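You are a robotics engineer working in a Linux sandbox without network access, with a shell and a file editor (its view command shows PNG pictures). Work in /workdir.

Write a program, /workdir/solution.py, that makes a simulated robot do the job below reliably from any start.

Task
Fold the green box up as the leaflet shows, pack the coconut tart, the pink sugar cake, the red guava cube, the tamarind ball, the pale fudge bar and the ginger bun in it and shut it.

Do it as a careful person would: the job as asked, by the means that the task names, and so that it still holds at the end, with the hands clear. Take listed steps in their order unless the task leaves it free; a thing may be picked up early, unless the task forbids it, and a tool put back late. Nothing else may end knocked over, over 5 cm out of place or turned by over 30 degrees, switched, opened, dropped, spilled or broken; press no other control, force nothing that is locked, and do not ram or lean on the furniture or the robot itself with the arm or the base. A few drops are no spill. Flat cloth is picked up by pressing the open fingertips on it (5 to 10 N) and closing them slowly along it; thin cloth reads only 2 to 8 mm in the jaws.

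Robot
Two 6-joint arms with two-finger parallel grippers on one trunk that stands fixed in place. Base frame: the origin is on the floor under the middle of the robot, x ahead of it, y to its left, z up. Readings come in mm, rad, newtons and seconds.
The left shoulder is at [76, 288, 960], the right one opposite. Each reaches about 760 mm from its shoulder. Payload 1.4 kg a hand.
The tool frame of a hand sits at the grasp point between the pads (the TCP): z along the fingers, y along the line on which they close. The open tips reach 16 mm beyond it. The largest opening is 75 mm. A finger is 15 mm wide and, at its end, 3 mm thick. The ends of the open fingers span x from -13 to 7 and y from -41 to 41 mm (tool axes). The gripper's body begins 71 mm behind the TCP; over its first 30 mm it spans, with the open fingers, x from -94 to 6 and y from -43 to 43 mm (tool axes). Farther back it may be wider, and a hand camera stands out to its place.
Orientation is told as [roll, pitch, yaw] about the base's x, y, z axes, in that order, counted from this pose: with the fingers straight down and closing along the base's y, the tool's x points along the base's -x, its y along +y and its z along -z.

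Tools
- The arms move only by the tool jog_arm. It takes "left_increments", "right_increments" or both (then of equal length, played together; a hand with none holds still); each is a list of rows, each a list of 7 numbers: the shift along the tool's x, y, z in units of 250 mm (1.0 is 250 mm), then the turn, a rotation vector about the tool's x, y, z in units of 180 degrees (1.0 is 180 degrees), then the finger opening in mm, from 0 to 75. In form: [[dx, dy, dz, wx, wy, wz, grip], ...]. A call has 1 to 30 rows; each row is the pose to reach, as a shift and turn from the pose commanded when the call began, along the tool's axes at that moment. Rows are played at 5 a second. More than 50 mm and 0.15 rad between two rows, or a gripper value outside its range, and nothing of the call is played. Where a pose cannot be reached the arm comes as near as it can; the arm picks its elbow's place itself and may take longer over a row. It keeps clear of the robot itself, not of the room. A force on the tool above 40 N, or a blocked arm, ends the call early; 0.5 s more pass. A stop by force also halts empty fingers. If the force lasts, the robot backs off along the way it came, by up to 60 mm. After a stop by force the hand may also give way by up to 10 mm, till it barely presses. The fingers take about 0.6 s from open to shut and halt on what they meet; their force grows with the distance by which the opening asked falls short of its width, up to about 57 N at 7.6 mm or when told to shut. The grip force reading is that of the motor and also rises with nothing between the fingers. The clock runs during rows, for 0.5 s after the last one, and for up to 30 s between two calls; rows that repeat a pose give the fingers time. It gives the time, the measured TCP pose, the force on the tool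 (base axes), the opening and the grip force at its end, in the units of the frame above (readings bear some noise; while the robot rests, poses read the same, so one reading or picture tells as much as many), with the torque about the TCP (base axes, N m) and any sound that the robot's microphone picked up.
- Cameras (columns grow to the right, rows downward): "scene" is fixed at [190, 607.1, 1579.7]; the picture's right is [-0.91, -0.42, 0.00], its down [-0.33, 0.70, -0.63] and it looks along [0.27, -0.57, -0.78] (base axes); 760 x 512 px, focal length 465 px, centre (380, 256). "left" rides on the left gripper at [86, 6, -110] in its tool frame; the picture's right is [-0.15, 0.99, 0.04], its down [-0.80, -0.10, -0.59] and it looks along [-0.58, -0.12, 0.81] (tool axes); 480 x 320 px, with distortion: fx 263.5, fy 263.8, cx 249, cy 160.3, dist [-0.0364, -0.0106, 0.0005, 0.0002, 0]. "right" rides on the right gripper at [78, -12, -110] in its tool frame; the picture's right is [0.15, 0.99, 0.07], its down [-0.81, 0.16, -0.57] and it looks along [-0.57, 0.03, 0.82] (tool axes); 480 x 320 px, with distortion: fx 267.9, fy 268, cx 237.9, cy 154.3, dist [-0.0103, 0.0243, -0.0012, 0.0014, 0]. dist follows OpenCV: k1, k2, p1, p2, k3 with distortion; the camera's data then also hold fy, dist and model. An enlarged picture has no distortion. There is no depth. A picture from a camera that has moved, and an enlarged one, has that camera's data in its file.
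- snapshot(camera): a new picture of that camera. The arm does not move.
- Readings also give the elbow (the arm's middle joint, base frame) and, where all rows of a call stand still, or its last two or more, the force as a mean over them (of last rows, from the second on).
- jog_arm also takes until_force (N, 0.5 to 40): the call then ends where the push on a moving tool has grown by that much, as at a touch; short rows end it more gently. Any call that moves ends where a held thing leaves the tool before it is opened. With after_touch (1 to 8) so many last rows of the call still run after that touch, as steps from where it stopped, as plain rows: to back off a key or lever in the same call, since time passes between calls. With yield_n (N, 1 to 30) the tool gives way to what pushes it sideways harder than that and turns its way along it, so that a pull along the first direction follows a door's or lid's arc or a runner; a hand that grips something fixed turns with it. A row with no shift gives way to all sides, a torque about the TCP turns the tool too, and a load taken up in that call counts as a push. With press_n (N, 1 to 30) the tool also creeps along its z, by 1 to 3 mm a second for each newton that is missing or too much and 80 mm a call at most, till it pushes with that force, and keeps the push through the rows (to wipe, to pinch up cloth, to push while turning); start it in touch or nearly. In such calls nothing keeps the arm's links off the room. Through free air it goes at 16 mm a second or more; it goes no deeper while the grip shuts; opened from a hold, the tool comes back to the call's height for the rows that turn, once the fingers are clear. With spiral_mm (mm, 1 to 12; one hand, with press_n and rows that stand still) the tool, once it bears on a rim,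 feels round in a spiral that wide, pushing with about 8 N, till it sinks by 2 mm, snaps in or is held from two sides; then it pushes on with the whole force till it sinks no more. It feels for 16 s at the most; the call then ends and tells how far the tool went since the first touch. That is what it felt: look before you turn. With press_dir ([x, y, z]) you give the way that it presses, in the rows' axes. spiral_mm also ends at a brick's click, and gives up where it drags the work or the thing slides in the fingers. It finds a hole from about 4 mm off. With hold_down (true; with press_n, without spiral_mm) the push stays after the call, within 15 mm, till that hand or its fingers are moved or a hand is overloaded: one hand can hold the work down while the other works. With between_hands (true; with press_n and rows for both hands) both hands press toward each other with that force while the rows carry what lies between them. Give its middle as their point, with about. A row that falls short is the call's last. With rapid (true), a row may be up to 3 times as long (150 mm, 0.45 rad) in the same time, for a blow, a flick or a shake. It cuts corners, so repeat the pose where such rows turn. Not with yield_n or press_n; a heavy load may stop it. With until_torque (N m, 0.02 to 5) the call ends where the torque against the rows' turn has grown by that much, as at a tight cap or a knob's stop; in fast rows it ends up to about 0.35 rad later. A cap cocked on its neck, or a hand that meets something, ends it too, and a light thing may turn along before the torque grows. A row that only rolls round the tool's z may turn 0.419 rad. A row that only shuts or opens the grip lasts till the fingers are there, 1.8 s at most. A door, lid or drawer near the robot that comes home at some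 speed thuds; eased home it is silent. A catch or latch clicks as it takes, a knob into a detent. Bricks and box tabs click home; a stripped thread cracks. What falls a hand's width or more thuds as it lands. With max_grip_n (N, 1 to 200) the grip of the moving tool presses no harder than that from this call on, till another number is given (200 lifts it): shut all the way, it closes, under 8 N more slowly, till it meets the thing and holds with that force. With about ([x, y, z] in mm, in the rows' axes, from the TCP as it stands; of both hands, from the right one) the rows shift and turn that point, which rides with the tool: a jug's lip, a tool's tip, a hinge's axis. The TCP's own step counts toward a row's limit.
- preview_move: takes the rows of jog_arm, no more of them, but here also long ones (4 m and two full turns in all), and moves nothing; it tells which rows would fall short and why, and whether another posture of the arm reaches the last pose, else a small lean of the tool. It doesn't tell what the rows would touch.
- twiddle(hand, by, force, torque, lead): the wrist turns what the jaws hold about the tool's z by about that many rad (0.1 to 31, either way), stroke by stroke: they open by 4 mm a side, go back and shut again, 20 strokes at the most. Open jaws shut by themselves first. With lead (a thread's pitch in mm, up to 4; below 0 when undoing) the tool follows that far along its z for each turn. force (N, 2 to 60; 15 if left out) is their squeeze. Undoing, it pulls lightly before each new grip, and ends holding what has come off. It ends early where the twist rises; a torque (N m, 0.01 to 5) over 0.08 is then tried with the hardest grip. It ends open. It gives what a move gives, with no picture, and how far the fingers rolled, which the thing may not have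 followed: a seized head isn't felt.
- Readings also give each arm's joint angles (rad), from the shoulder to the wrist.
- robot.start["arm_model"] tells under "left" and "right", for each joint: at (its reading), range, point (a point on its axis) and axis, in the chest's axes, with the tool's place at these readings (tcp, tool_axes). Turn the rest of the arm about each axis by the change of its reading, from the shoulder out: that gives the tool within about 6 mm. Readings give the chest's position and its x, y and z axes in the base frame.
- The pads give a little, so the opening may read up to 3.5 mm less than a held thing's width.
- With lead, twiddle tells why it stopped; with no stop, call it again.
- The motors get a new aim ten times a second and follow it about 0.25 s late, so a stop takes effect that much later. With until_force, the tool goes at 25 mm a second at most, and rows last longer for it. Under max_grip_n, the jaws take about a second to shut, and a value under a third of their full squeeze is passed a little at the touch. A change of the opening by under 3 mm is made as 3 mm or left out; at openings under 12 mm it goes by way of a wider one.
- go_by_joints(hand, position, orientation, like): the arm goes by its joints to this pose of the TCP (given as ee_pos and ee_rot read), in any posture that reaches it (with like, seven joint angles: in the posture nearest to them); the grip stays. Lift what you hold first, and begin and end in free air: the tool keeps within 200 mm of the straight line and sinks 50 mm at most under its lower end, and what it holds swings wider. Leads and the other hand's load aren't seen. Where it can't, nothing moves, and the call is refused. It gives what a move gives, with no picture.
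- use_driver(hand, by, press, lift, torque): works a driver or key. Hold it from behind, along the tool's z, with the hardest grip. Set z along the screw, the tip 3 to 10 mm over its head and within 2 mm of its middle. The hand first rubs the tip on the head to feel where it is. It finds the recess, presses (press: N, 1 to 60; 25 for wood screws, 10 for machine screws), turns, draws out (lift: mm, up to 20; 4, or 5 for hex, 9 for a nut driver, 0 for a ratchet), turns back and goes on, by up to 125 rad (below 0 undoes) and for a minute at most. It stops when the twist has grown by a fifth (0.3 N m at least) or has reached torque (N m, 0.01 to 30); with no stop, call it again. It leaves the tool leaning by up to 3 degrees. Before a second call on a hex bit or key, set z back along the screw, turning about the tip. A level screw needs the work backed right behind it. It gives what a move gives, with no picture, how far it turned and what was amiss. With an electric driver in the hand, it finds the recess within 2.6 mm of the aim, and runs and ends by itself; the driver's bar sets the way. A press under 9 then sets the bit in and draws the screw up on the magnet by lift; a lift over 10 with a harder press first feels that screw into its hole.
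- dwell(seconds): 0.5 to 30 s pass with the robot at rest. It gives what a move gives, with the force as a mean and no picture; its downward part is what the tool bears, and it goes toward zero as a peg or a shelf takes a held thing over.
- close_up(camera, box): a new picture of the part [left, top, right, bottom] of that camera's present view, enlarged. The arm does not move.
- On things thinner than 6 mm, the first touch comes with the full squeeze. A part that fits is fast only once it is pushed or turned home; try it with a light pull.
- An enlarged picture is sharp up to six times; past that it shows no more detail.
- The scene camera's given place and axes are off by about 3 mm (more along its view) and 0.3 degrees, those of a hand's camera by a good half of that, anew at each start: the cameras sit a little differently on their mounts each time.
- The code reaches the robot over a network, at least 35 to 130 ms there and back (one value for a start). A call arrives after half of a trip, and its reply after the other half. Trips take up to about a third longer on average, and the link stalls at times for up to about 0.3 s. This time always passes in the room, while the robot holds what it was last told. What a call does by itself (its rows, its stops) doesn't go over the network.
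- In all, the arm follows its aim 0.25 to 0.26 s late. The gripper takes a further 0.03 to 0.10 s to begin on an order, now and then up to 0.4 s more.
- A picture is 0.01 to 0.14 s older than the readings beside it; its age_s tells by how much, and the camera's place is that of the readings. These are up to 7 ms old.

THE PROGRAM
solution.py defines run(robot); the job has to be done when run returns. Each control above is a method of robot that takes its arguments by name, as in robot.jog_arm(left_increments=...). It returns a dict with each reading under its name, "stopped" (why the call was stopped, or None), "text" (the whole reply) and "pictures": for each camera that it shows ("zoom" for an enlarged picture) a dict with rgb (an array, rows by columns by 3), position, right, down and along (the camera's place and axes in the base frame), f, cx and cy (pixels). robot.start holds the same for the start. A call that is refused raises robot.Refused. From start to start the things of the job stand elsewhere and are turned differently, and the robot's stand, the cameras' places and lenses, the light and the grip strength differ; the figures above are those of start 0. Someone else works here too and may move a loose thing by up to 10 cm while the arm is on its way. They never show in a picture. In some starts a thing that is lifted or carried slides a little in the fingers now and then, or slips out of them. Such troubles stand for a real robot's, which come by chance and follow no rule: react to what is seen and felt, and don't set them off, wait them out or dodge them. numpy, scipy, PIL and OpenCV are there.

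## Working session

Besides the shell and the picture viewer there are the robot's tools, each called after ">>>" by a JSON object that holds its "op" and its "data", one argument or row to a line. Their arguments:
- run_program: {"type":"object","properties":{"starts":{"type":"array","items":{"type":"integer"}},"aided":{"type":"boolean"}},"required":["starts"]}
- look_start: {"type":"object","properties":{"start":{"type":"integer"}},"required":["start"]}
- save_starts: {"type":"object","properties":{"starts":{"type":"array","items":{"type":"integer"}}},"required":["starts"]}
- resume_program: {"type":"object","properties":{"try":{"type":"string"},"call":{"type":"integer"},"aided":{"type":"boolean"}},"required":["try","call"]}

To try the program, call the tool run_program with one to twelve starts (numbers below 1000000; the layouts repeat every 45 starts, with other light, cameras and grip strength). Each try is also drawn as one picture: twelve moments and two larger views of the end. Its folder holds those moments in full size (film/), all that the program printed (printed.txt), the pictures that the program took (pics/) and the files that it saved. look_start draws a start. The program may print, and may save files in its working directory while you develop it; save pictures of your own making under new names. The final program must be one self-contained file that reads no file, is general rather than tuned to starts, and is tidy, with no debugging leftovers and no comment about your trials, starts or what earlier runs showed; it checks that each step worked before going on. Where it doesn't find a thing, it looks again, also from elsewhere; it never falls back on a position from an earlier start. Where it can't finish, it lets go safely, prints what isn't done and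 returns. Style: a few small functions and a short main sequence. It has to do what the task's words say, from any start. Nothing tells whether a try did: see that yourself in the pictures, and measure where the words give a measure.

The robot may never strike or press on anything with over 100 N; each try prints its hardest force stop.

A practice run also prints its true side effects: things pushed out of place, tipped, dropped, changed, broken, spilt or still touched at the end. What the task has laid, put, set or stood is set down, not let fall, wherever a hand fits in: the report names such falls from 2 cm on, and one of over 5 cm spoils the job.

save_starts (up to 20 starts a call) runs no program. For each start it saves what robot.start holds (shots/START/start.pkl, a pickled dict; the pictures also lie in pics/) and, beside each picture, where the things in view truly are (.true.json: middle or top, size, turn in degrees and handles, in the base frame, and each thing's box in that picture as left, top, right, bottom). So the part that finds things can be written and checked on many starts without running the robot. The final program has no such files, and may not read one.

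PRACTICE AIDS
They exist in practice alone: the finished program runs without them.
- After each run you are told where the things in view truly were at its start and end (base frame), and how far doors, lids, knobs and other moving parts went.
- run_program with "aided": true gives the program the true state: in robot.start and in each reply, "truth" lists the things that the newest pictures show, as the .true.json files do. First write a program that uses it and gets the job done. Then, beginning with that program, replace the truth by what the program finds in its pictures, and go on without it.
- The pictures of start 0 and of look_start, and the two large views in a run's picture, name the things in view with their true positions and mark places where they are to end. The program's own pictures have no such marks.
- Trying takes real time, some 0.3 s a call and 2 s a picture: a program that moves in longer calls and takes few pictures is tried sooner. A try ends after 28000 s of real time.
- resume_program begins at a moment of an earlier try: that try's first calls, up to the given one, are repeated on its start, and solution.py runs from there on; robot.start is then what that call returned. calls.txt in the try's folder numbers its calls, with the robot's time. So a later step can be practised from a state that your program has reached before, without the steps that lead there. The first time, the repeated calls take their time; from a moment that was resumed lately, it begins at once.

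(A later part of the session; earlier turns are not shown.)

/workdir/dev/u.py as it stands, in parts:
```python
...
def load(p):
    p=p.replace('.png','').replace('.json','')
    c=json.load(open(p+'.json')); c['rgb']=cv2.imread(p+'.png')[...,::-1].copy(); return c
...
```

```bash
cd /workdir && cat dev/ex.py && echo ------- && cat dev/steps.py && echo ------- && cat dev/wings2.py
```

```text
from core import *
import pickle,os,copy
from lib0 import parts,boxpose
np.set_printoptions(linewidth=200,suppress=True,precision=1)
OFF0=[[-5.1,1.1,10.4,-17.4,-2.8,23.7],[16.6,-15.4,41.9,-78.9,-3.9,45.8]]
def _key(r): return '/workdir/states/%s_%s.pkl'%(r['t'],'_'.join(str(v) for v in r['left_ee_pos']+r['right_ee_pos']))
Arm.__getstate__=lambda s:{**s.__dict__,'robot':None,'reply':{k:v for k,v in s.reply.items() if k not in('pictures','truth')}}
_play=Arm.play
EXTRA={}
def play(s,*a):
    try: _play(s,*a)
    finally: pickle.dump(({s.name:s,s.other.name:s.other},EXTRA),open(_key(s.reply),'wb'))
Arm.play=play
def arms(robot):
    if robot.start['t']==0:
        L,R=Arm(robot,'left'),Arm(robot,'right');L.other,R.other=R,L
        for a,o in zip((L,R),OFF0): a.offset=np.array(o)/1000;a.way=Way(*a.pose(),75)
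        return L,R
    v=lambda f:np.array(os.path.basename(f)[:-4].split('_'),float)
    k=v(_key(robot.start));f=min(os.listdir('/workdir/states'),key=lambda f:np.abs(v(f)-k).sum());d=np.abs(v(f)-k).sum()
    if d>1: print('STATE OFF',d.round(1))
    A,e=pickle.load(open('/workdir/states/'+f,'rb'));EXTRA.update(e)
    for a in A.values():
        a.robot=robot
        if not hasattr(a,'nudge'): a.nudge=np.zeros(6);a.lead=np.array([[-4, -25, -19, -14, -13, -13], [4, 23, 10, 15, 14, 12]])/1000
    return A['left'],A['right']
class Ex:
    def __init__(s,robot):
        s.r=robot;s.L,s.R=arms(robot);s.O=np.array([0,0,736.3]);s.loc()
    def loc(s):
        c,y,t=boxpose(s.r.snapshot(camera='scene'));s.B=turn(Z,y);s.yaw=y;s.O[:2]=c[:2]-s.B[:2,1]*81.5*(1-polar(t)[0])
    def W(s,*p): return s.O+s.B@np.array(p,float)
    def st(s,tag,*names,h='left',cam=None):
        a=s.L if h=='left' else s.R;p,R=a.pose();B=s.B;ex=[]
        if names:
            r=s.r.snapshot(camera=cam or h);ex=[[parts(r).get(n) for n in names]]
            try:c,y,t=boxpose(r);ex+=[(B.T@(c-s.O)).round(),y,t]
            except: pass
        print(tag,B.T@(p-s.O),'e',B.T@(p-a.way.p),np.degrees(B.T@log(R@a.way.R.T)),'F',(B.T@a.reply[h+'_force']).round(),a.width,a.squeeze,*ex)
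    def frame(s,sd):
        s.H=s.W(sd*106.5,0,0);s.out=s.B@[sd,0,0];s.R0=s.B@turn(Z,-90)@DOWN
    def T(s,t): return turn(np.cross(s.out,Z),t)@s.R0
    def pt(s,v): return s.H+s.out*v[0]+Z*v[1]
    def I(s,a,t,w,P=0,z=3,k=1,g=None): return Way(s.pt(np.array([-a,z])+polar(t)*w/2),s.T(t),w if g is None else g,-P*Z,-k*w/2*np.sign(s.R0[:,1]@s.out))
    def P(s,al,r,g,P=0,z=0): return Way(s.pt(r*polar(al)+[0,z]),s.T(al-90),g,-P*Z)
from fold import *
def _look(s):
    s.loc()
    if abs((s.yaw+180)%360-180)>90: s.yaw=(s.yaw+360)%360-180;s.B=turn(Z,s.yaw)
    return Place(s.O.copy(),s.yaw)
Ex.look=_look
-------
from ex import *
import fold
PAN={'left side':((-106.5,20),-X,Y,42.5),'right side':((106.5,20),X,Y,42.5),'left lid wing':((-101.7,212),-X,-Y,35),'right lid wing':((101.7,212),X,-Y,35),'lid flap':((-25,277.5),Y,-X,35),'inner wall':((0,-131.3),-Y,-X,40.5)}
def ang(x,n):
    for cam in('left','scene','right'):
        a=parts(x.r.snapshot(camera=cam)).get(n)
        if a is not None: return a
def cre(P,n): return Crease(P,*PAN[n][:3])
def raise_(x,n,need):
    brief(x,'left',[n])
    for k in range(5):
        rest=ang(x,n) or 0;print('rest',rest)
        if rest>=need: return rest
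        try: print('est %.0f'%stroke(x.L,cre(x.look(),n),PAN[n][3],rest))
        except Trouble as e: print(e);free(x.L)
def over(x,n,rest,to=None,then=None,top=155):
    L=x.L;P=x.look();c=cre(P,n);fold.DEBUG=lambda t:x.st(t,n)
    r=catch(L,c,PAN[n][3],rest);print('r',r)
    L.go(c.pinch(90,r),speed=80)
    if to: c=cre(to,n);L.go(c.pinch(90,r,z=4),speed=80)
    a=most(L,lambda a:c.pinch(a+3,r),range(top,80,-2))
    L.go(*(c.pinch(b,r) for b in np.linspace(90,a,4)),speed=70,wait=10);x.st(a,n);print(n,a)
    b=max(.59*a,88)
    L.go(*(c.pinch(b,r) for b in np.linspace(a,b,4)),speed=100)
    if then: c=cre(then,n);L.go(c.pinch(b,r,z=4),speed=80)
    L.settle(c.pinch(b,r),4);x.st('back',n)
    grip(L,60);L.go(c.pinch(b,80,60));x.st('off',n)
def free(L):
    w=L.way._replace(grip=75,force=0*Z);L.go(w,w._replace(p=w.p+80*Z),max_grip_n=200)
def lean(direction,t,side):
    """Fingers leaning along `direction` (closing line in the upright plane)."""
    d=np.array([*polar(direction),0]);return turn(np.cross(d,Z),t)@upright(side*np.cross(d,Z))
def park(x,zoom=True):
    L=x.L
    L.go(L.way._replace(p=L.way.p+Z*max(0,x.O[2]+130-L.way.p[2])))
    L.swing(home(L,-.3))
    L.swing(home(L,-1.6))
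    if zoom: pic(x)
def unpark(x):
    x.L.swing(home(x.L,-.3))
def pic(x,at=(0,40),s=150):
    from lib0 import proj
    c=x.r.snapshot(camera='scene')['pictures']['scene'];u,v=proj(c,x.look().at(*at))
    v=min(v,512-s*2/3)
    x.r.close_up(camera='scene',box=[int(u-s),int(v-s*2/3),int(u+s),int(v+s*2/3)])
def ears(x):
    L,R=x.L,x.R;P=x.look();Rr=lean(P.yaw+88,45,-1)
    R.swing(Way(np.array([300,0,950.]),Rr,0))
    for sx,nm in((-1,'left'),(1,'right')):
      H=lambda z,f=0:Way(P.at(-sx*75,-155,z),Rr,0,-f*Z)
      R.swing(H(70));R.settle(H(15),4);R.go(H(3),H(3,10),speed=30)
      for sy,n in((-1,nm+' front ear'),(1,nm+' back ear')):
        def at(a,g,z=29,r=35):
            c,s=polar(a);d=np.array([-sx*s,sy*c,0]);return Way(P.at(*(r*d+[sx*108.5,sy*78,z])),upright(P.R@d*sx),g)
        L.swing(at(0,36,90));L.settle(at(0,36,52),3);L.settle(at(0,36),3);grip(L,0);x.st('pinch',n,nm+' side')
        L.go(*(at(a,0) for a in range(15,151,15)),speed=130,wait=8);x.st('held',n,nm+' side')
        L.go(at(120,0),at(88,0),speed=130);grip(L,30);L.go(at(88,30,90));x.st('off',n,nm+' side')
      R.go(H(3),H(70))
    R.go(Way(P.at(-40,-330,120),Rr,0))
def home(a,j): return Way(*a.forward(np.array([j,0.0,1.75,1.25,1.57,0])+a.offset)[:2],a.way.grip)
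def carry(x,n,rest,to,r=27):
    L=x.L;c=cre(x.look(),n)
    L.swing(c.pinch(rest,100,45));L.settle(c.pinch(rest,55,45),3);L.go(c.pinch(rest,r,45));grip(L,0)
    L.go(c.pinch(rest,r,z=5));c=cre(to,n);L.go(c.pinch(rest,r,z=5),speed=80);L.settle(c.pinch(rest,r),4)
    grip(L,45);L.go(c.pinch(rest,100,45));print(x.look())
def pitched(P,way,th,pivot=(0,81.5,0)):
    T=turn(P.R@X,-th);o=P.at(*pivot);return way._replace(p=o+T@(way.p-o),R=T@way.R)
FW=('front wall','wall top','inner wall','left front ear','right front ear','left side','right side')
def angs(x,names=FW):
    a={}
    for cam in('scene','left','right'):
        a={**parts(x.r.snapshot(camera=cam)),**a}
        if all(n in a for n in names): break
    return [a.get(n) for n in names]
def brief(x,h,names):
    def f(tag):
        a=x.L if h=='left' else x.R;p,R=a.pose();t=parts(x.r.snapshot(camera=h))
        print(tag,'e',*(x.B.T@(p-a.way.p)).round().astype(int),'r',*np.degrees(x.B.T@log(R@a.way.R.T)).round().astype(int),'F',*(x.B.T@a.reply[h+'_force']).round().astype(int),'|',*(t.get(n) for n in names))
    fold.DEBUG=f;return f
def hold(P,a,z=18,g=0,up=0):
    w=pitched(P,Way(P.at(0,-77.8,z),P.R@turn(Y,-22)@upright(-X),g),a);return w._replace(p=w.p+up*Z)
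def prop(P,a,r=125,back=0): return Way(P.at(-25,81.5-r*polar(a)[0]-back,r*polar(a)[1]-4),lean(P.yaw+75,68,-1),0)
def lidway(P,b,l,t,off=0,f=0,dr=0):
    d=max(0,109-t-b-l);c,s=27*polar(d)
    y,z=[81.5,1.5]+43.5*polar(b)+(154-c+dr)*polar(b+l)+(4+s+off)*polar(b+l-90)
    return Way(P.at(0,y,z),P.R@turn(X,-t)@turn(Y,-15-max(0,t)/3)@upright(-X),0,f*P.R@[0,*polar(b+l+90+d)])
-------
import sys,os
sys.path.insert(0,'/workdir/dev')
from steps import *
LID=('back wall','lid','lid flap','left lid wing','right lid wing')
def run(robot):
    x=Ex(robot);L,R=x.L,x.R;unpark(x);Q=x.look()
    if robot.start['t']==0: R.swing(prop(Q,47))
    for n,top in(('left lid wing',92),('right lid wing',92),('lid flap',140)):
        rest=raise_(x,n,22);over(x,n,rest,None,Q,top=top)
    c=cre(x.look(),'lid flap')
    L.go(c.straddle(48,20,70,z=60));L.settle(c.straddle(48,20,70,z=15),3)
    L.go(c.straddle(48,20,70),c.straddle(48,20,70,press=20),speed=30)
    L.go(c.straddle(48,20,21,press=20),speed=20,wait=6,max_grip_n=200);x.st('iron',*LID)
    L.go(c.straddle(48,20,70,press=20),speed=30);L.go(c.straddle(48,20,70),c.straddle(48,20,70,z=60))
    P=x.look();c=cre(P,'lid flap')
    L.swing(c.pinch(100,100,45));L.settle(c.pinch(100,60,45),3);L.go(c.pinch(100,22,45));grip(L,0)
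    R.go(prop(P,47,back=140))
    L.go(*(pitched(P,c.pinch(100,22),-a) for a in(15,30,40)),speed=80)
    P=Place(np.array([365,175,P.origin[2]]),0);c=cre(P,'lid flap');L.go(pitched(P,c.pinch(100,22),-40))
    grip(L,45);L.go(pitched(P,c.pinch(100,80,45),-40));print(angs(x,LID),x.look())
```

```bash
cd /workdir && for f in front1 front2 back1 lower1 close1 tuck1 dry lib0 u mont; do echo "--- $f"; cat dev/$f.py; done
```

```text
--- front1
import sys,os
sys.path.insert(0,'/workdir/dev')
from steps import *
def push(x,arm,steps,f,cap):
    for tag,way,n in steps:
        for k in range(3):
            arm.go(way._replace(force=f*n),speed=60)
            err=(way.p-arm.pose()[0])@n;f=float(np.clip(f+.17*err,0,cap))
            if err<7: break
        x.st('%s k%d f%.1f'%(tag,k,f),*FW[:4],h='right')
    return f
def run(robot):
    x=Ex(robot);L,R=x.L,x.R;unpark(x);P=x.look()
    c=Crease(P,(-106.5,35),-X,Y);rest=81
    L.swing(c.pinch(rest,100,45));L.settle(c.pinch(rest,55,45),3);L.go(c.pinch(rest,16,45));grip(L,0)
    w=c.pinch(90,16);L.go(w,pitched(P,w,8),pitched(P,w,19),speed=60)
    def F(u,z,t=50,g=0):
        Rr=lean(P.yaw+80,t,-1);return Way(P.at(-30,-81.5-u,z)-Rr[:,1]*np.sign(Rr[2,1])*g/2,Rr,g)
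    N=lambda a:P.R@[0,-polar(a+90)[0],polar(a+90)[1]]
    def C(h,h2,h3,t=50,g=0):
        e=42.5*polar(h)+7.3*polar(h+h2)+41*polar(h+h2+h3)+[0,1.5]
        a=max(h+h2+h3,105-t);p=e-18*polar(a)+4*polar(a-90)
        return (h,h2,h3),F(*p,t,g),N(h+h2+h3)
    R.swing(F(150,60));R.settle(F(110,25),4);R.go(C(26,7,6)[1],speed=60)
    L.go(pitched(P,w,8),c.pinch(rest,16)._replace(force=-3*Z),speed=40);x.st('down',*FW,h='right')
    f=push(x,R,[C(h,7,6) for h in(35,47,59,70)],3,8)
    R.go(R.way,wait=6);x.st('held',*FW,h='right');x.st('L')
    R.go(C(50,2,2)[1],F(85,35),speed=60)
    grip(L,45);L.go(c.pinch(rest,100,45));print(angs(x),x.look())
--- front2
import sys,os
sys.path.insert(0,'/workdir/dev')
from steps import *
def run(robot):
    x=Ex(robot);L,R=x.L,x.R;P=x.look();brief(x,'right',FW[:3])
    def F(u,z,t=50,g=40):
        Rr=lean(P.yaw+88,t,-1);return Way(P.at(-10,-81.5-u,z)-Rr[:,1]*np.sign(Rr[2,1])*g/2,Rr,g,0*Z,np.sign(Rr[2,1])*g/2)
    N=lambda a:P.R@[0,-polar(a+90)[0],polar(a+90)[1]]
    def C(h,h2,h3,t=50):
        e=42.5*polar(h)+7.3*polar(h+h2)+41*polar(h+h2+h3)+[0,1.5]
        a=max(h+h2+h3,105-t);p=e-14*polar(a)+3*polar(a-90)
        return F(*p,t)._replace(force=N(h+h2+h3))
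    def path(*keys): return [C(*v) for a,b in zip(keys,keys[1:]) for v in np.linspace(a,b,int(np.linalg.norm(C(*a).p-C(*b).p)/2)+1,endpoint=False)]
    H=lambda z,f=0:Way(P.at(0,35,z),turn(P.R@X,-15)@upright(P.R@-X),0,-f*Z)
    L.swing(H(100));L.settle(H(18),4);L.go(H(3),H(3,20),speed=30)
    R.swing(F(95,45));R.settle(F(82,42),4);R.go(C(33,2,2)._replace(force=0*Z),speed=50)
    try: follow(R,path((33,2,2,50),(65,6,5,45),(91,7,6,36),(93,50,10,33),(93,92,10,32),(93,92,40,31)),1.5,15)
    except Trouble as e: print(e)
    x.st('L');print(angs(x),x.look())
--- back1
import sys,os
sys.path.insert(0,'/workdir/dev')
from steps import *
def run(robot):
    x=Ex(robot);L,R=x.L,x.R
    if robot.start['t']>0:
        w=R.way._replace(force=0*Z);R.go(w);R.go(w._replace(grip=12),speed=999);R.go(w._replace(grip=45),speed=12,max_grip_n=200);x.st('open',*FW[:3],h='right')
        w=R.way;R.go(w._replace(p=w.p-70*w.R[:,2]),w._replace(p=w.p+[-40,-300,120]))
    print(angs(x));P=x.look();print(P)
    L.swing(hold(P,0,110,45));L.settle(hold(P,0,58,45),3);L.go(hold(P,0,18,45));grip(L,0);x.st('grip',*FW[:3])
    Q=Place(np.array([385,165,P.origin[2]]),0)
    L.go(hold(P,0,up=3),hold(Q,0,up=3),speed=80)
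    a=most(L,lambda a:hold(Q,a+3),range(90,50,-2))
    L.go(*(hold(Q,b) for b in np.linspace(0,a,9)),wait=4);R.swing(prop(Q,47,back=90));R.settle(prop(Q,47),3);x.st(a,'back wall','lid')
    L.go(*(hold(Q,b) for b in np.linspace(a,.58*a,4)));x.st('back','back wall','lid')
    grip(L,45);L.go(hold(Q,.58*a,70,45));x.st('off','back wall','lid')
    park(x)
--- lower1
import sys,os
sys.path.insert(0,'/workdir/dev')
from steps import *
LID=('back wall','lid','lid flap','left lid wing','right lid wing','left side','right side')
def run(robot):
    x=Ex(robot);L,R=x.L,x.R
    if robot.start['t']: L.read(robot.start);L.lose_track();print(L.q,L.pose()[0],angs(x,LID))
    unpark(x);Q=x.look()
    if robot.start['t']:
      for n in('right lid wing','lid flap'):
        L.swing(cre(Q,n).pinch(90,90,75))
        if (ang(x,n) or 0)<75: rest=raise_(x,n,22);over(x,n,rest,None,Q,top=152)
    P=x.look();c=cre(P,'lid flap')
    if robot.start['t']==0: R.swing(prop(P,47))
    L.swing(c.pinch(89,100,45));L.settle(c.pinch(89,60,45),3);L.go(c.pinch(89,22,45));grip(L,0)
    R.go(prop(P,47,back=140))
    L.go(*(pitched(P,c.pinch(89,22),-a) for a in(15,30,45)),speed=80);x.st('up',*LID)
    grip(L,45);L.go(pitched(P,c.pinch(89,80,45),-45));print(angs(x,LID));P=x.look()
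    def K(b,l,off=4,r=125,t=40,f=0):
        y,z=[81.5,1.5]+43.5*polar(b)+r*polar(b+l)+off*polar(b+l-90)
        return Way(P.at(0,y,z),P.R@turn(X,-t)@turn(Y,-15)@upright(-X),0,f*P.R@[0,*polar(b+l+90)])
    L.go(K(70,0,r=210,t=0),K(45,0,30,r=210),K(45,0,30))
    W=lambda z,g,f=0:Way(P.at(-20,-77.8,z),P.R@turn(Y,-30)@upright(-X),g,-f*Z)
    R.swing(W(90,40));R.settle(W(60,40),3);R.go(W(28,40));grip(R,0,25);x.st('hold',*LID,h='right')
    for b,l in((45,0),(60,3),(75,4),(88,6),(88,18),(88,28)):
        L.go(K(b,l,f=1.5),speed=80);x.st((b,l),*LID)
    grip(R,40);R.go(W(60,40),W(60,40)._replace(p=P.at(-20,-200,80)))
    for b,l in((88,40),(88,50),(86,62),(84,74),(84,84),(86,90)):
        L.go(K(b,l,f=2),speed=60);x.st((b,l),*LID)
    for f in(2,6,12):
        L.go(K(90,90,f=f),speed=30,wait=1);x.st(f,*LID);print([l for l in L.reply['text'].split('\n') if 'heard' in l])
    robot.snapshot(camera='right')
    L.go(K(90,90,20),K(90,90,120),speed=50);print(angs(x,LID));park(x)
--- close1
import sys,os
sys.path.insert(0,'/workdir/dev')
from steps import *
LID=('back wall','lid','lid flap','left lid wing')
def run(robot):
    x=Ex(robot);L,R=x.L,x.R;P=x.look();c=cre(P,'lid flap')
    if robot.start['t']==0: R.swing(prop(P,47));L.swing(c.straddle(48,20,70,z=60))
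    L.go(c.straddle(48,20,70,z=60));L.settle(c.straddle(48,20,70,z=15),3)
    L.go(c.straddle(48,20,70),c.straddle(48,20,70,press=20),speed=30);x.st('pin',*LID)
    for w in(50,40,30,22):
        L.go(c.straddle(48,20,w,press=20),speed=20,wait=.4+5*(w==22),max_grip_n=200);x.st(w,*LID)
    L.go(c.straddle(48,20,70,press=20),speed=30);L.go(c.straddle(48,20,70),c.straddle(48,20,70,z=60));x.st('off',*LID)
    P=x.look();c=cre(P,'lid flap')
    L.swing(c.pinch(100,100,45));L.settle(c.pinch(100,60,45),3);L.go(c.pinch(100,22,45));grip(L,0)
    R.go(prop(P,47,back=140))
    L.go(*(pitched(P,c.pinch(100,22),-a) for a in(15,30,40)),speed=80)
    grip(L,45);L.go(pitched(P,c.pinch(100,80,45),-40));print(angs(x,LID));P=x.look()
    def K(b,l,t,off=0,f=0,dr=0):
        d=max(0,109-t-b-l);c,s=27*polar(d)
        y,z=[81.5,1.5]+43.5*polar(b)+(154-c+dr)*polar(b+l)+(4+s+off)*polar(b+l-90)
        return Way(P.at(0,y,z),P.R@turn(X,-t)@turn(Y,-15-max(0,t)/3)@upright(-X),0,f*P.R@[0,*polar(b+l+90+d)])
    def st(t): x.st(t,*LID,cam='right');[print(l) for l in L.reply['text'].split('\n') if 'heard' in l]
    W=lambda y,z,f=0:Way(P.at(0,y,z),lean(P.yaw+80,48,-1),0,f*P.R@Y)
    R.swing(W(-130,90));R.settle(W(-95,30),3);R.go(W(-82,30),speed=30)
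    L.swing(K(50,0,0,dr=90));L.go(K(36,0,33,15,dr=70),K(36,0,33,15))
    L.go(*(K(*k,f=2*(k[0]>40)) for k in((38,0,33),(60,3,8),(75,5,-9),(88,8,-22),(88,28,-22),(88,45,-15),(86,62,0))),speed=80)
    for k in((84,74,10),(84,84,10),(86,88,10)):
        L.go(K(*k,f=2),speed=80);st(k)
    for f in(2,6,12):
        L.go(K(90,90,10,f=f),speed=30,wait=1);st(f)
    robot.snapshot(camera='left')
    L.go(K(90,90,10,20),K(90,90,10,120),speed=50);print(angs(x,LID));park(x)
--- tuck1
import sys,os
sys.path.insert(0,'/workdir/dev')
from steps import *
LID=('back wall','lid','lid flap','left lid wing')
def run(robot):
    x=Ex(robot);L,R=x.L,x.R;P=x.look()
    K=lambda *a,**k:lidway(P,*a,**k)
    def st(t,h='left'): x.st(t,*LID,cam='right',h=h);[print(l) for l in L.reply['text'].split('\n') if 'heard' in l]
    W=lambda y,z,f=0:Way(P.at(0,y,z),lean(P.yaw+80,55,-1),0,f*P.R@Y)
    R.swing(W(-130,90));R.settle(W(-95,32),3);R.go(W(-82,32),speed=30)
    L.swing(K(50,0,0,dr=90));L.go(K(36,0,33,15,dr=70),K(36,0,33,15))
    L.go(*(K(*k,f=2*(k[0]>40)) for k in((38,0,33),(60,3,8),(75,5,-9),(88,8,-22),(88,28,-22),(88,45,-15),(86,62,0),(84,74,10),(85,79,20))),speed=80);st('on')
    P=x.look()
    R.go(W(-95,40));R.settle(W(-90,60),2)
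    for y in(-70,-62,-55):
        R.go(W(y,60),speed=20,wait=.4);st(y,'right')
    L.go(K(88,84,20,f=2),speed=30);st('in')
    if ang(x,'lid')<78: return
    R.go(W(-110,55))
    for f in(2,6,14):
        L.go(K(90,90,20,f=f),speed=30,wait=1+10*(f>10));st(f)
    robot.snapshot(camera='left')
    for off in(0,5,10,20): L.go(K(90,90,20,off),speed=30,wait=1);st(off)
    L.go(K(90,90,10,120),speed=50);print(angs(x,LID));park(x)
--- dry
import sys;sys.path.insert(0,'/workdir/dev')
import ex,core,runpy,pickle
from core import *
BODY=np.array([(x,y,z) for x in(-94,6) for y in(-43,43) for z in(-71,-101)]+[(x,y,z) for x in(66,106) for y in(-20,20) for z in(-100,-130)]+[(-90,y,-47) for y in(-26,26)])-TIP
class Rb:
    start=pickle.load(open('/workdir/shots/0/start.pkl','rb'))
    def __getattr__(s,n): return lambda **k:s.start
log=dict(w=(1e9,),z=(1e9,),b=(1e9,))
def play(s,path,options):
    import traceback
    where=[f'{f.name}:{f.lineno}' for f in traceback.extract_stack() if 'core' not in f.filename and 'dry' not in f.filename][-1]
    po,Ro=s.other.pose();wo=po+Ro@([-44,0,-166]-TIP);bo=po+BODY@Ro.T
    for q,way in path:
        p,R,_=s.forward(q+s.offset);w=p+R@([-44,0,-166]-TIP);b=p+BODY@R.T
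        for k,v in(('w',np.linalg.norm(w-wo)),('z',b[:,2].min()-736.3),('b',np.linalg.norm(b[:,None]-bo,axis=2).min())): log[k]=min(log[k],(round(v),where,(p-[385,280,736]).round().tolist(),R[:,0].round(1).tolist(),int(np.linalg.norm(b[:,None]-bo,axis=2).argmin())))
    s.aim,s.way=path[-1];s.q=s.command=s.aim
core.Arm.play=play
core.Arm.width=property(lambda s:float(sys.argv[4]) if len(sys.argv)>4 else 2.5)
def loc(s): s.O[:2]=[float(v) for v in sys.argv[1:3]];s.yaw=float(sys.argv[3]);s.B=turn(Z,s.yaw)
ex.Ex.loc=loc;ex.Ex.st=lambda *a,**k:None
import steps;steps.ang=lambda x,n:40
_a=ex.arms
def arms(r):
    L,R=_a(r);L.q=L.aim=L.command=np.array([-1,0.0,1.75,1.25,1.57,0]);L.way=Way(*L.pose(),75);return L,R
ex.arms=arms
try: runpy.run_path('/workdir/solution.py')['run'](Rb())
finally: print(log)
--- lib0
import numpy as np, cv2, time, pickle, os
from scipy.spatial.transform import Rotation as Rot
DOWN=np.diag([-1.,1.,-1.])
def ori(rpy): return Rot.from_euler('xyz',rpy).as_matrix()@DOWN
def rpy(R): return Rot.from_matrix(R@DOWN).as_euler('xyz')
def rx(a): return Rot.from_euler('x',a,degrees=True).as_matrix()
def ry(a): return Rot.from_euler('y',a,degrees=True).as_matrix()
def rz(a): return Rot.from_euler('z',a,degrees=True).as_matrix()
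def proj(c,P):
    P=np.asarray(P,float)-np.array(c['position'])
    z=P@np.array(c['along'])
    return np.stack([c['cx']+c['f']*(P@np.array(c['right']))/z,c['cy']+c['f']*(P@np.array(c['down']))/z],-1)
class Bot:
    def __init__(s,robot):
        s.r=robot; s.last=robot.start
        s.cmd={h:(np.array(s.last[h+'_ee_pos']),ori(s.last[h+'_ee_rot'])) for h in('left','right')}
        s.grip={h:75 for h in s.cmd}
        s.scene=robot.start['pictures'].get('scene')
    def meas(s,h): return np.array(s.last[h+'_ee_pos']),ori(s.last[h+'_ee_rot'])
    def move(s,step=40,astep=.14,hold=0,**kw):
        T={h:kw.pop(h) for h in('left','right') if h in kw}
        n=1
        for h,(p,R,g) in T.items():
            p0,R0=s.cmd[h]
            n=max(n,int(np.ceil(np.linalg.norm(p-p0)/step)),int(np.ceil(Rot.from_matrix(R0.T@R).magnitude()/astep)))
        path={}
        for h,(p,R,g) in T.items():
            p0,R0=s.cmd[h];w=Rot.from_matrix(R0.T@R).as_rotvec()
            path[h]=[(p0+(np.array(p)-p0)*t,R0@Rot.from_rotvec(w*t).as_matrix(),g) for t in list(np.arange(1,n+1)/n)+[1]*hold]
        return s.play(path,**kw)
    def play(s,path,**kw):
        n=len(next(iter(path.values())))
        for i in range(0,n,30):
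            a={}
            for h,L in path.items():
                p0,R0=s.cmd[h]
                a[h+'_increments']=[[*map(float,R0.T@(p-p0)/250),*map(float,Rot.from_matrix(R0.T@R).as_rotvec()/np.pi),float(g)] for p,R,g in L[i:i+30]]
                s.cmd[h]=L[i:i+30][-1][:2]
            s.last=s.r.jog_arm(**a,**kw)
            if s.last['stopped']: print('STOP',s.last['stopped']); break
        return s.last
    def show(s,h,tag=''):
        p,R=s.meas(h);p0,R0=s.cmd[h]
        print(tag,h,'t',s.last['t'],'cmd',p0.round(1),'err',(p-p0).round(1),np.degrees(Rot.from_matrix(R@R0.T).as_rotvec()).round(1),'F',s.last[h+'_force'],s.last[h+'_gripper_width'])
    def zoom(s,P,w=126):
        u,v=proj(s.scene,P);h=w*512/760
        u=np.clip(u,w/2,760-w/2);v=np.clip(v,h/2,512-h/2)
        return s.r.close_up(camera='scene',box=[int(u-w/2),int(v-h/2),int(u+w/2),int(v+h/2)])
def parts(r):
    return {t['name'][10:]:t['now'] for t in r.get('truth',[]) if 'now' in t}
def boxpose(r):
    t=[t for t in r['truth'] if t['name']=='green box'][0]
    return t['centre'],t['yaw'],t['tilt']
def rod(w):
    return cv2.Rodrigues(np.asarray(w,float))[0]
def logR(R): return Rot.from_matrix(R).as_rotvec()
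class Kin:
    def __init__(s,start,h):
        m=start['arm_model'][h];k=[0,1,3,4,5,6]
        o=np.array(start['chest position'])
        s.at=np.array(m['at'])[k];s.rng=np.array(m['range'])[k]
        s.pt=np.array(m['point'])[k]+o;s.ax=np.array(m['axis'])[k];s.ax/=np.linalg.norm(s.ax,axis=1)[:,None]
        s.tcp=np.array(m['tcp'])+o;s.R=Rot.from_matrix(np.array(m['tool_axes']).T).as_matrix()
    def fk(s,q,full=False):
        R=np.eye(3);t=np.zeros(3);A=[];P=[]
        for a,p,d in zip(s.ax,s.pt,q-s.at):
            A.append(R@a);P.append(R@p+t)
            r=rod(a*d);t=t+R@(p-r@p);R=R@r
        p=R@s.tcp+t;A=np.array(A);P=np.array(P)
        J=np.vstack([np.cross(A,p-P).T,A.T])
        return (p,R@s.R,J,P,A) if full else (p,R@s.R,J)
    def ik(s,p,R,q):
        q=np.array(q,float)
        for i in range(60):
            p0,R0,J=s.fk(q);e=np.r_[p-p0,200*logR(R@R0.T)];J[3:]*=200
            if np.abs(e).max()<.01:break
            d=np.linalg.solve(J.T@J+10*np.eye(6),J.T@e);q=np.clip(q+d*min(1,.4/np.abs(d).max()),*s.rng.T)
        return q,np.abs(e).max()
def joints(r,h): return np.array(r[h+'_joint angles'])[[0,1,3,4,5,6]]
--- u
import json,glob,numpy as np,cv2
def load(p):
    p=p.replace('.png','').replace('.json','')
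    c=json.load(open(p+'.json')); c['rgb']=cv2.imread(p+'.png')[...,::-1].copy(); return c
def proj(c,P):
    P=np.asarray(P,float)-np.array(c['position'])
    x=P@np.array(c['right']);y=P@np.array(c['down']);z=P@np.array(c['along'])
    x=x/z;y=y/z
    if c.get('dist') is not None:
        k1,k2,p1,p2,k3=c['dist'];r=x*x+y*y;k=1+k1*r+k2*r*r+k3*r**3
        x,y=x*k+2*p1*x*y+p2*(r+2*x*x),y*k+p1*(r+2*y*y)+2*p2*x*y
    return np.stack([c['cx']+c['f']*x,c['cy']+c.get('fy',c['f'])*y],-1)
def ray(c,uv):
    uv=np.asarray(uv,float).reshape(-1,2)
    K=np.array([[c['f'],0,c['cx']],[0,c.get('fy',c['f']),c['cy']],[0,0,1]])
    n=cv2.undistortPoints(uv[:,None],K,np.array(c.get('dist') or [0]*5,float))[:,0]
    d=n[:,:1]*np.array(c['right'])+n[:,1:]*np.array(c['down'])+np.array(c['along'])
    return d/np.linalg.norm(d,axis=1,keepdims=True)
def mosaic(cs,P):
    acc=np.zeros(P.shape[:2]+(3,));w=np.zeros(P.shape[:2])
    for c in cs:
        uv=proj(c,P).astype(np.float32)-0.5;h,ww=c['rgb'].shape[:2]
        m=(uv[...,0]>1)&(uv[...,0]<ww-2)&(uv[...,1]>1)&(uv[...,1]<h-2)
        acc+=cv2.remap(c['rgb'],uv[...,0],uv[...,1],cv2.INTER_CUBIC)*m[...,None];w+=m
    return (acc/np.maximum(w,1)[...,None]).astype(np.uint8)
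def save(p,im): cv2.imwrite(p,im[...,::-1] if im.ndim==3 else im)
--- mont
#!/usr/bin/env python3
# usage: mont.py run cols width [glob filter] [from:to]
import sys,glob,cv2,numpy as np
run=sys.argv[1];cols=int(sys.argv[2]);w=int(sys.argv[3]);pat=sys.argv[4] if len(sys.argv)>4 else '*'
d=sorted(glob.glob('/workdir/runs/*'),key=lambda p:int(p.split('/')[-1].split('_')[0]))[-1] if run=='last' else glob.glob('/workdir/runs/%03d_*'%int(run))[0]
fs=[f for f in sorted(glob.glob(d+'/pics/*'+pat+'*.png')) if '/000_' not in f] if '/' not in pat else sorted(glob.glob(d+'/'+pat))
if len(sys.argv)>5:
    a=sys.argv[5]
    fs=eval('fs['+a+']') if ':' in a else [fs[int(i)] for i in a.split(',')]
h=int(w*512/760);ims=[]
for f in fs:
    im=cv2.imread(f);im=(255*(im/255.)**.7).astype(np.uint8)
    im=cv2.resize(im,(w,h),interpolation=cv2.INTER_AREA);cv2.putText(im,f.split('/')[-1][:-4],(3,14),0,.5,(0,0,255),1);ims.append(im)
while len(ims)%cols: ims.append(ims[0]*0)
cv2.imwrite('/tmp/m.png',np.vstack([np.hstack(ims[i:i+cols]) for i in range(0,len(ims),cols)]))
print(d,len(fs))
```

```bash
cd /workdir && for f in cal1 cal2 keep keep2 keep3 top; do echo "--- $f"; cat dev/$f.py; done; ls runs | tail -5; ls start0/pics; du -sh runs states
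```

```text
--- cal1
from u import *
import lib0,pickle
from lib0 import rz,rod,ori,Kin,joints,logR
from scipy.optimize import least_squares
from scipy.ndimage import map_coordinates,gaussian_filter1d
np.set_printoptions(linewidth=200,suppress=True,precision=1)
HALF=[(0,-171.8),(40.7,-171.8),(42.5,-174.7),(73.5,-174.7),(75.3,-171.8),(100,-171.8),(103,-125),(106.5,-124.6),(106.5,-78),(109.3,-78),(109.3,-133.3),(137.2,-133.3),(147.2,-113.5),(147.2,-78),(149,-78),(149,79.5),(147.2,79.5),(147.2,109.5),(137.2,129.2),(109.3,129.2),(109.3,79.5),(106.2,82),(106.2,126),(102.5,126),(102.5,131.8),(109,134),(115,138),(124,148.5),(136.6,169.7),(136.6,257.7),(102.5,271.3),(102.5,277.6),(97,277.6),(85.2,312.3),(0,312.3)]
OUT=np.array(HALF+[(-x,y) for x,y in HALF[-2:0:-1]])
def samples(step=5):
    P=[];T=[]
    for a,b in zip(OUT,np.roll(OUT,-1,0)):
        L=np.linalg.norm(b-a);t=(b-a)/L
        if L<9: continue
        for s in np.linspace(3,L-3,max(2,int(L/step))):
            p=a+t*s;n=np.array([t[1],-t[0]])
            if cv2.pointPolygonTest(OUT.astype(np.float32),tuple(p+n*8),True)>-6: continue
            P.append([*p,0]);T.append([*n,0])
    return np.array(P),np.array(T)
SP,SN=samples()
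def green(rgb):
    f=rgb.astype(np.float32)+3
    lr=np.log(f[...,1]/f[...,0]);k=np.exp(np.median(lr[(lr<.25)&(f[...,1]>70)]))
    return cv2.GaussianBlur(f[...,1]-k*f[...,0],(0,0),.8)
def moved(c,x):
    d=dict(c);R=rod(x[3:]/200);d['position']=np.array(c['position'])+x[:3]
    for k in('right','down','along'):d[k]=R@np.array(c[k])
    return d
FING=np.array([(7,0,17),(-5,0,17),(7,3,17),(-5,3,17),(9,0,-55),(9,26,-50),(-90,26,-47),(-90,0,-47)])
def handmask(c,p,R,g=75):
    m=np.zeros(c['rgb'].shape[:2],np.uint8)
    for s in(1,-1):
        uv=proj(c,p+((FING+[0,g/2,0])*[1,s,1])@R.T);cv2.fillConvexPoly(m,cv2.convexHull(uv.astype(np.int32)),1)
    m[260:]=1
    return cv2.dilate(m,np.ones((15,15)))
def fit(c,P,N,mask):
    G=green(c['rgb']);x=np.zeros(6);mask=mask.copy();mask[:2]=mask[-2:]=1;mask[:,:2]=mask[:,-2:]=1
    T=np.cross(N,[0,0,1])
    for w in(25,16,10,6,4,4):
        d=moved(c,x);uv=proj(d,P);t=proj(d,P+T)-uv;n=np.c_[t[:,1],-t[:,0]];n/=np.linalg.norm(n,axis=1)[:,None]
        n*=np.sign(((proj(d,P+N)-uv)*n).sum(1))[:,None]
        v=P-d['position'];front=(v@d['along'])/np.linalg.norm(v,axis=1)>.6
        s=np.arange(-w,w+.1,.25);q=uv[:,None]+s[None,:,None]*n[:,None]-.5
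        prof=map_coordinates(G,[q[...,1],q[...,0]],order=1);bad=map_coordinates(mask,[q[...,1],q[...,0]],order=0,cval=1)
        g=-gaussian_filter1d(prof,3,axis=1,order=1)*4*(bad==0);k=g.argmax(1);st=g.max(1)
        ok=front&(st>4)&(k>1)&(k<len(s)-2)&(bad[:,len(s)//2-8:len(s)//2+8].max(1)==0)
        if ok.sum()<20: return None
        tgt=uv+s[k][:,None]*n
        f=lambda x:np.r_[((proj(moved(c,x),P[ok])-tgt[ok])*n[ok]).sum(1),x*.02]
        r=least_squares(f,x,loss='cauchy',f_scale=w/8);x=r.x
    return x,ok.sum(),np.median(np.abs(r.fun)),r.jac.T@r.jac,tgt[ok],P[ok],n[ok]
if __name__=='__main__':
  res={}
  for run in('006_start0','006_start2'):
    st,log=pickle.load(open(f'/workdir/runs/{run}/log.pkl','rb'));ims=[]
    for i,(h,cmd,r) in enumerate(log):
        if not r['pictures']: continue
        rd=log[i-1][2];c=r['pictures'][h]
        try: O,yaw,_=lib0.boxpose(r)
        except: continue
        B=rz(yaw);O=np.array(O)+[0,0,1.5]
        p=np.array(rd[h+'_ee_pos']);R=ori(rd[h+'_ee_rot'])
        m=handmask(c,p,R)
        o=fit(c,O+SP@B.T,SN@B.T,m)
        if o is None: continue
        x=o[0];dR=rod(x[3:]/200);tip=p+16*R[:,2];dt=c['position']+x[:3]+dR@(tip-c['position'])-tip
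        sd=np.sqrt(np.diag(np.linalg.inv(o[3])))*.5
        if sd.max()<2.5 and run[-1]=='0':print(h[0],o[1],round(o[2],2),sd.max().round(1),'tip',dt,'rot',np.degrees(x[3:]/200),'tool',R.T@dt,np.degrees(R.T@x[3:]/200))
        res.setdefault((run,h),[]).append(dict(c={k:v for k,v in c.items() if k!='rgb'},rd=rd,cmd=cmd,o=o,O=O,yaw=yaw))
        im=c['rgb'].copy();im[m>0]//=2
        for u in o[4]:cv2.circle(im,tuple(u.astype(int)),1,(255,0,0),-1)
        ims.append(im)
    if run[-1]=='0': save('/tmp/m.png',np.vstack([np.hstack(ims[k*12:k*12+4]) for k in range(3)]))
  pickle.dump(res,open('cal1.pkl','wb'))
--- cal2
from cal1 import *
res=pickle.load(open('cal1.pkl','rb'))
for (run,h),L in res.items():
    st=pickle.load(open(f'/workdir/shots/{run[-1]}/start.pkl','rb'));K=Kin(st,h)
    rows=[]
    for d in L:
        o=d['o'];sd=np.sqrt(np.diag(np.linalg.inv(o[3])))*.5
        rr=((proj(moved(d['c'],o[0]),o[5])-o[4])*o[6]).sum(1)
        if sd.max()>5 or np.median(np.abs(rr))>.3: continue
        rd=d['rd'];p=np.array(rd[h+'_ee_pos']);R=ori(rd[h+'_ee_rot']);q=joints(rd,h)
        qc=K.ik(*d['cmd'],q)[0]
        _,_,J,P,A=K.fk(q,True);c=d['c']['position']
        Jc=np.vstack([np.cross(A,c-P).T,A.T*200])
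        M=np.zeros((6,6));M[:3,:3]=R;M[3:,3:]=R
        com=[(P[1]+P[2])/2,(P[2]+P[3])/2,P[3],p+R@[-44,0,-160],p+R@[-40,0,-90]];ms=[1.4,1,.3,.4,.7];first=[1,2,2,3,5]
        tau=np.array([sum(np.cross(cm-P[j],[0,0,-9.81*m/1000])@A[j] for cm,m,f in zip(com,ms,first) if j<=f) for j in range(6)])
        Wm=np.zeros((6,4));Wm[:3,:3]=np.eye(3);Wm[:,3]=np.r_[np.cross([0,0,1],c-d['O'])/200,0,0,1]
        tip=p+16*R[:,2]
        rows.append(dict(off=Jc/1000,mount=M,sag=Jc*tau/1000,play=Jc*np.tanh(tau/.03)/1000,dirn=Jc*np.tanh((qc-q)/.006)/1000,world=Wm,y=o[0],H=np.linalg.inv(np.linalg.inv(o[3])*.5+np.eye(6)*.1),arm=tip-c))
    print(run,h,len(rows))
    pri=dict(off=40,mount=1.5,sag=10,play=10,dirn=10,world=.7)
    for keys in(['off','mount','world'],['off','mount','world','sag'],['off','mount','world','play'],['off','mount','world','dirn'],['off','mount','world','sag','play','dirn']):
        As=[np.hstack([r[k] for k in keys]) for r in rows];pr=np.concatenate([[pri[k]]*rows[0][k].shape[1] for k in keys])
        w=np.ones(len(rows))
        for it in range(8):
            x=np.linalg.solve(sum(ww*a.T@r['H']@a for a,r,ww in zip(As,rows,w))+np.diag(pr**-2.),sum(ww*a.T@r['H']@r['y'] for a,r,ww in zip(As,rows,w)))
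            e=[r['y']-a@x for a,r in zip(As,rows)];chi=np.array([ee@r['H']@ee for ee,r in zip(e,rows)]);w=1/(1+chi/20)
        te=np.array([ee[:3]+np.cross(ee[3:]/200,r['arm']) for ee,r in zip(e,rows)])
        print('  ',keys[3:],'chi',np.median(chi).round(1),'tip',np.median(np.abs(te),0),x[:12],x[16:])
--- keep
from lib0 import *
import re,collections
np.set_printoptions(linewidth=200,suppress=True,precision=1)
st,log=pickle.load(open('/workdir/runs/024_start0/log.pkl','rb'))
K={h:Kin(st,h) for h in('left','right')}
D=[];C=collections.Counter()
for Q,t in log:
    m=re.findall(r'(left|right) hand would fall short: .*?\(row (\d+): ([^;]*);',t)
    m=sorted([(int(r)-1,h,w) for h,r,w in m])
    C[m[0][2] if m else 'ok']+=1
    D.append((Q,m))
if __name__=='__main__':
    print(C)
    p,R,J,P,A=K['left'].fk(K['left'].at,True);print(P,A,(P-p)@R)
    n=0
    for Q,m in D:
        if m and 'body' in m[0][2] and m[0][0]>0:
            i,h,w=m[0];p,R,J,P,A=K[h].fk(Q[h][i],True);print(h,p,R[:,2].round(2)*10,R[:,0].round(2)*10,P[3],P[4],Q[h][i].round(2));n+=1
            if n>14:break
    d=[np.linalg.norm(K['left'].fk(Q['left'][m[0][0]])[0]-K['right'].fk(Q['right'][m[0][0]])[0]) for Q,m in D if m and 'other' in m[0][2]]
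    print(np.percentile(d,[0,10,25,50,75,90,100]))
--- keep2
from keep import *
from scipy.optimize import minimize,differential_evolution
names=['upper','fore','wrist','motor','rail','tip','fing','stalk','cam']
def pts(k,q):
    p,R,J,P,A=k.fk(q,True);T=lambda *v:p+R@np.array(v,float)
    w=T(-44,0,-166)
    S=[(P[1],P[2]),(P[2],P[3]),(P[3],w),(w,T(-44,0,-100)),(T(-80,0,-70),T(-10,0,-70)),(T(0,0,10),T(-5,0,-10)),(T(-10,0,-35),T(-50,0,-45)),(T(0,0,-100),T(50,0,-120)),(T(85,0,-110),T(92,0,-125))]
    return np.array([np.linspace(a,b,10) for a,b in S])
M=[];Y=[]
for Q,m in D:
    if m and 'other' not in m[0][2]: continue
    for i,y in([(m[0][0],1),(m[0][0]-1,0)] if m else [(21,0)]):
        if i<0: continue
        a,b=pts(K['left'],Q['left'][i]),pts(K['right'],Q['right'][i])
        M.append(np.linalg.norm(a[:,None,:,None]-b[None,:,None,:],axis=-1).min((2,3)));Y.append(y)
M=np.array(M);Y=np.array(Y)
gap=lambda r:(M-r[:,None]-r[None]).min((1,2))
f=lambda r:np.maximum(0,gap(r)*(2*Y-1)).sum()
o=differential_evolution(f,[(10,80)]*4+[(-200,60)]*5,seed=0,maxiter=200)
print(dict(zip(names,o.x.round())),o.fun)
g=gap(o.x);print(np.sort(g[Y==1]).round(),np.sort(g[Y==0])[:60].round())
G=(M-o.x[:,None]-o.x[None])[Y==1];print(collections.Counter(tuple(names[i] for i in np.unravel_index(x.argmin(),x.shape)) for x in G))
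--- keep3
from keep import *
n=0
for Q,m in D:
    if m and 'other' in m[0][2] and m[0][0]>0:
        i,h,w=m[0];p,R,J,P,A=K[h].fk(Q[h][i],True);print(h,p,R[:,2].round(2)*10,R[:,0].round(2)*10,P[3],p+R@[90,0,-120],Q[h][i].round(2));n+=1
        if n>14:break
print([t for Q,t in log if 'other' in t][:2])
--- top
from u import *
ims=[]
for i in range(20):
    c=load(f'/workdir/shots/{i}/pics/000_scene.png')
    T={t['name']:t for t in json.load(open(f'/workdir/shots/{i}/pics/000_scene.true.json'))['things']}
    z=T['green box']['foot_top_z'][0]
    s=3.5
    Y,X=np.meshgrid(np.arange(700,-650,-s),np.arange(900,0,-s))
    im=mosaic([c],np.stack([X,Y,X*0+z],-1)).copy()
    f=lambda x,y:(int((700-y)/s),int((900-x)/s))
    for y in(300,-300): cv2.circle(im,f(60,y),int(500/s),(255,255,0),1)
    for x in range(100,900,100):
        for y in range(-600,700,100): cv2.circle(im,f(x,y),2 if (x,y)==(400,0) else 0,(255,0,0),2 if y==0 else 1)
    cv2.putText(im,str(i),(5,20),0,.7,(255,0,0),2)
    ims.append(im)
save('/tmp/m.png',np.vstack([np.hstack(ims[k*5:k*5+5]) for k in range(4)]))
077_start0
078_start0
079_start0
080_start0
081_start0
000_left.json
000_left.png
000_right.json
000_right.png
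000_scene.json
000_scene.png
820M	runs
13M	states
```

View /workdir/start0/pics/000_scene.png

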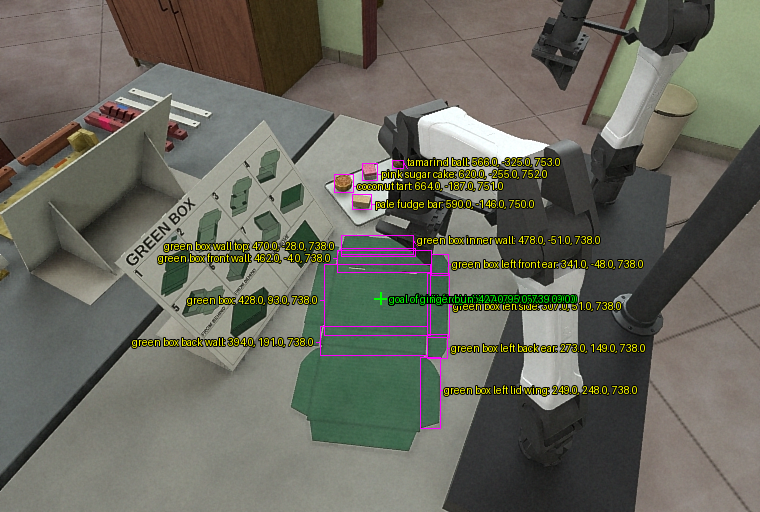

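```bash
cd /workdir && cat dev/leaf.py; cd dev && python3 leaf.py; python3 -c "
import json
t=json.load(open('/workdir/shots/0/pics/000_scene.true.json'))
for k in t['things']: print(k)
"
```

```text
from u import *
R='/workdir/runs/003_start0/pics/'
cs=[load(p) for p in sorted(glob.glob(R+'*zoom.png'))]
z=load('/workdir/runs/002_start0/pics/001_zoom.png')
q=np.float32([[163,288],[444,19],[579,224],[385,495]])
W,H=1600,1150
M=cv2.getPerspectiveTransform(np.float32([[0,0],[W,0],[W,H],[0,H]]),q)
g=np.stack(np.meshgrid(np.arange(W),np.arange(H)),-1).astype(np.float32)
uv=cv2.perspectiveTransform(g.reshape(-1,1,2),M)
P=(ray(z,uv)*1000+z['position']).reshape(H,W,3)
save('/tmp/leaf.png',mosaic(cs,P))
a=np.radians(19.1);ex=np.array([np.cos(a),np.sin(a),0]);ey=np.array([-np.sin(a),np.cos(a),0])
s=3
Y,X=np.meshgrid(np.arange(-200,360,1/s),np.arange(-180,180,1/s))
P=np.array([428,93,739])+X[...,None]*ex+Y[...,None]*ey
im=mosaic(cs,P)
im=np.clip(im*1.5,0,255).astype(np.uint8)
for y in range(-200,360,20):
    cv2.line(im,((y+200)*s,0),((y+200)*s,15),(255,0,0));cv2.putText(im,str(y),((y+200)*s,28),0,.4,(255,0,0))
for x in range(-180,180,20):
    cv2.line(im,(0,(x+180)*s),(15,(x+180)*s),(255,0,0));cv2.putText(im,str(x),(16,(x+180)*s),0,.4,(255,0,0))
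save('/tmp/blank.png',im)
{'name': 'green box', 'centre': [428.0, 93.0, 738.0], 'size': [213.0, 163.0, 3.0], 'yaw': 19.0, 'tilt': 0, 'foot_top_z': [736.0, 739.0], 'box': [324, 264, 430, 335]}
{'name': 'coconut tart', 'centre': [664.0, -187.0, 751.0], 'size': [48.0, 48.0, 20.0], 'yaw': -24.0, 'tilt': 0, 'foot_top_z': [740.0, 761.0], 'box': [334, 174, 353, 192]}
{'name': 'green box inside', 'top': [427.0, 95.0, 739.0], 'size': [186.0, 126.0], 'yaw': 19.0}
{'name': 'pink sugar cake', 'centre': [620.0, -255.0, 752.0], 'size': [39.0, 33.0, 24.0], 'yaw': -53.0, 'tilt': 0, 'foot_top_z': [740.0, 764.0], 'box': [362, 163, 377, 180]}
{'name': 'red guava cube', 'centre': [514.0, -202.0, 752.0], 'size': [33.0, 31.0, 24.0], 'yaw': 165.0, 'tilt': 0, 'foot_top_z': [740.0, 764.0]}
{'name': 'tamarind ball', 'centre': [566.0, -325.0, 753.0], 'size': [36.0, 36.0, 26.0], 'yaw': 88.0, 'tilt': 0, 'foot_top_z': [740.0, 766.0], 'box': [392, 160, 403, 168]}
{'name': 'pale fudge bar', 'centre': [590.0, -146.0, 750.0], 'size': [45.0, 25.0, 20.0], 'yaw': -166.0, 'tilt': 0, 'foot_top_z': [740.0, 760.0], 'box': [352, 194, 371, 209]}
{'name': 'ginger bun', 'centre': [499.0, -278.0, 752.0], 'size': [48.0, 48.0, 23.0], 'yaw': 173.0, 'tilt': 0, 'foot_top_z': [740.0, 763.0]}
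{'name': 'green box left side', 'centre': [307.0, 51.0, 738.0], 'moves': 'turns', 'axis': [-0.33, 0.95, 0.0], 'pivot': [327.0, 59.0, 738.0], 'now': 0.0, 'shut_open': [90.0, 0.0], 'box': [427, 273, 449, 337]}
{'name': 'green box left back ear', 'centre': [273.0, 149.0, 738.0], 'handles': [[276.0, 169.0, 738.0]], 'moves': 'turns', 'axis': [0.95, 0.33, 0.0], 'pivot': [281.0, 125.0, 738.0], 'now': 0.0, 'shut_open': [90.0, 0.0], 'box': [427, 334, 447, 358]}
{'name': 'green box left front ear', 'centre': [341.0, -48.0, 738.0], 'handles': [[356.0, -65.0, 738.0]], 'moves': 'turns', 'axis': [-0.95, -0.33, 0.0], 'pivot': [332.0, -23.0, 738.0], 'now': 0.0, 'shut_open': [90.0, 0.0], 'box': [431, 254, 448, 275]}
{'name': 'green box back wall', 'centre': [394.0, 191.0, 738.0], 'moves': 'turns', 'axis': [0.95, 0.33, 0.0], 'pivot': [401.0, 170.0, 738.0], 'now': -0.0, 'shut_open': [90.0, 0.0], 'box': [320, 326, 427, 355]}
{'name': 'green box front wall', 'centre': [462.0, -4.0, 738.0], 'moves': 'turns', 'axis': [-0.95, -0.33, 0.0], 'pivot': [454.0, 16.0, 738.0], 'now': -0.0, 'shut_open': [90.0, 0.0], 'box': [337, 250, 431, 272]}
{'name': 'green box wall top', 'centre': [470.0, -28.0, 738.0], 'moves': 'turns', 'axis': [-0.95, -0.33, 0.0], 'pivot': [468.0, -24.0, 738.0], 'now': -0.0, 'shut_open': [90.0, 0.0], 'box': [341, 248, 415, 256]}
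{'name': 'green box left lid wing', 'centre': [249.0, 248.0, 738.0], 'handles': [[236.0, 253.0, 738.0]], 'moves': 'turns', 'axis': [-0.33, 0.95, 0.0], 'pivot': [266.0, 250.0, 738.0], 'now': 0.0, 'shut_open': [90.0, 0.0], 'box': [420, 357, 440, 428]}
{'name': 'green box inner wall', 'centre': [478.0, -51.0, 738.0], 'handles': [[482.0, -63.0, 738.0]], 'moves': 'turns', 'axis': [-0.95, -0.33, 0.0], 'pivot': [471.0, -31.0, 738.0], 'now': 0.0, 'shut_open': [90.0, 0.0], 'box': [341, 235, 413, 254]}
```

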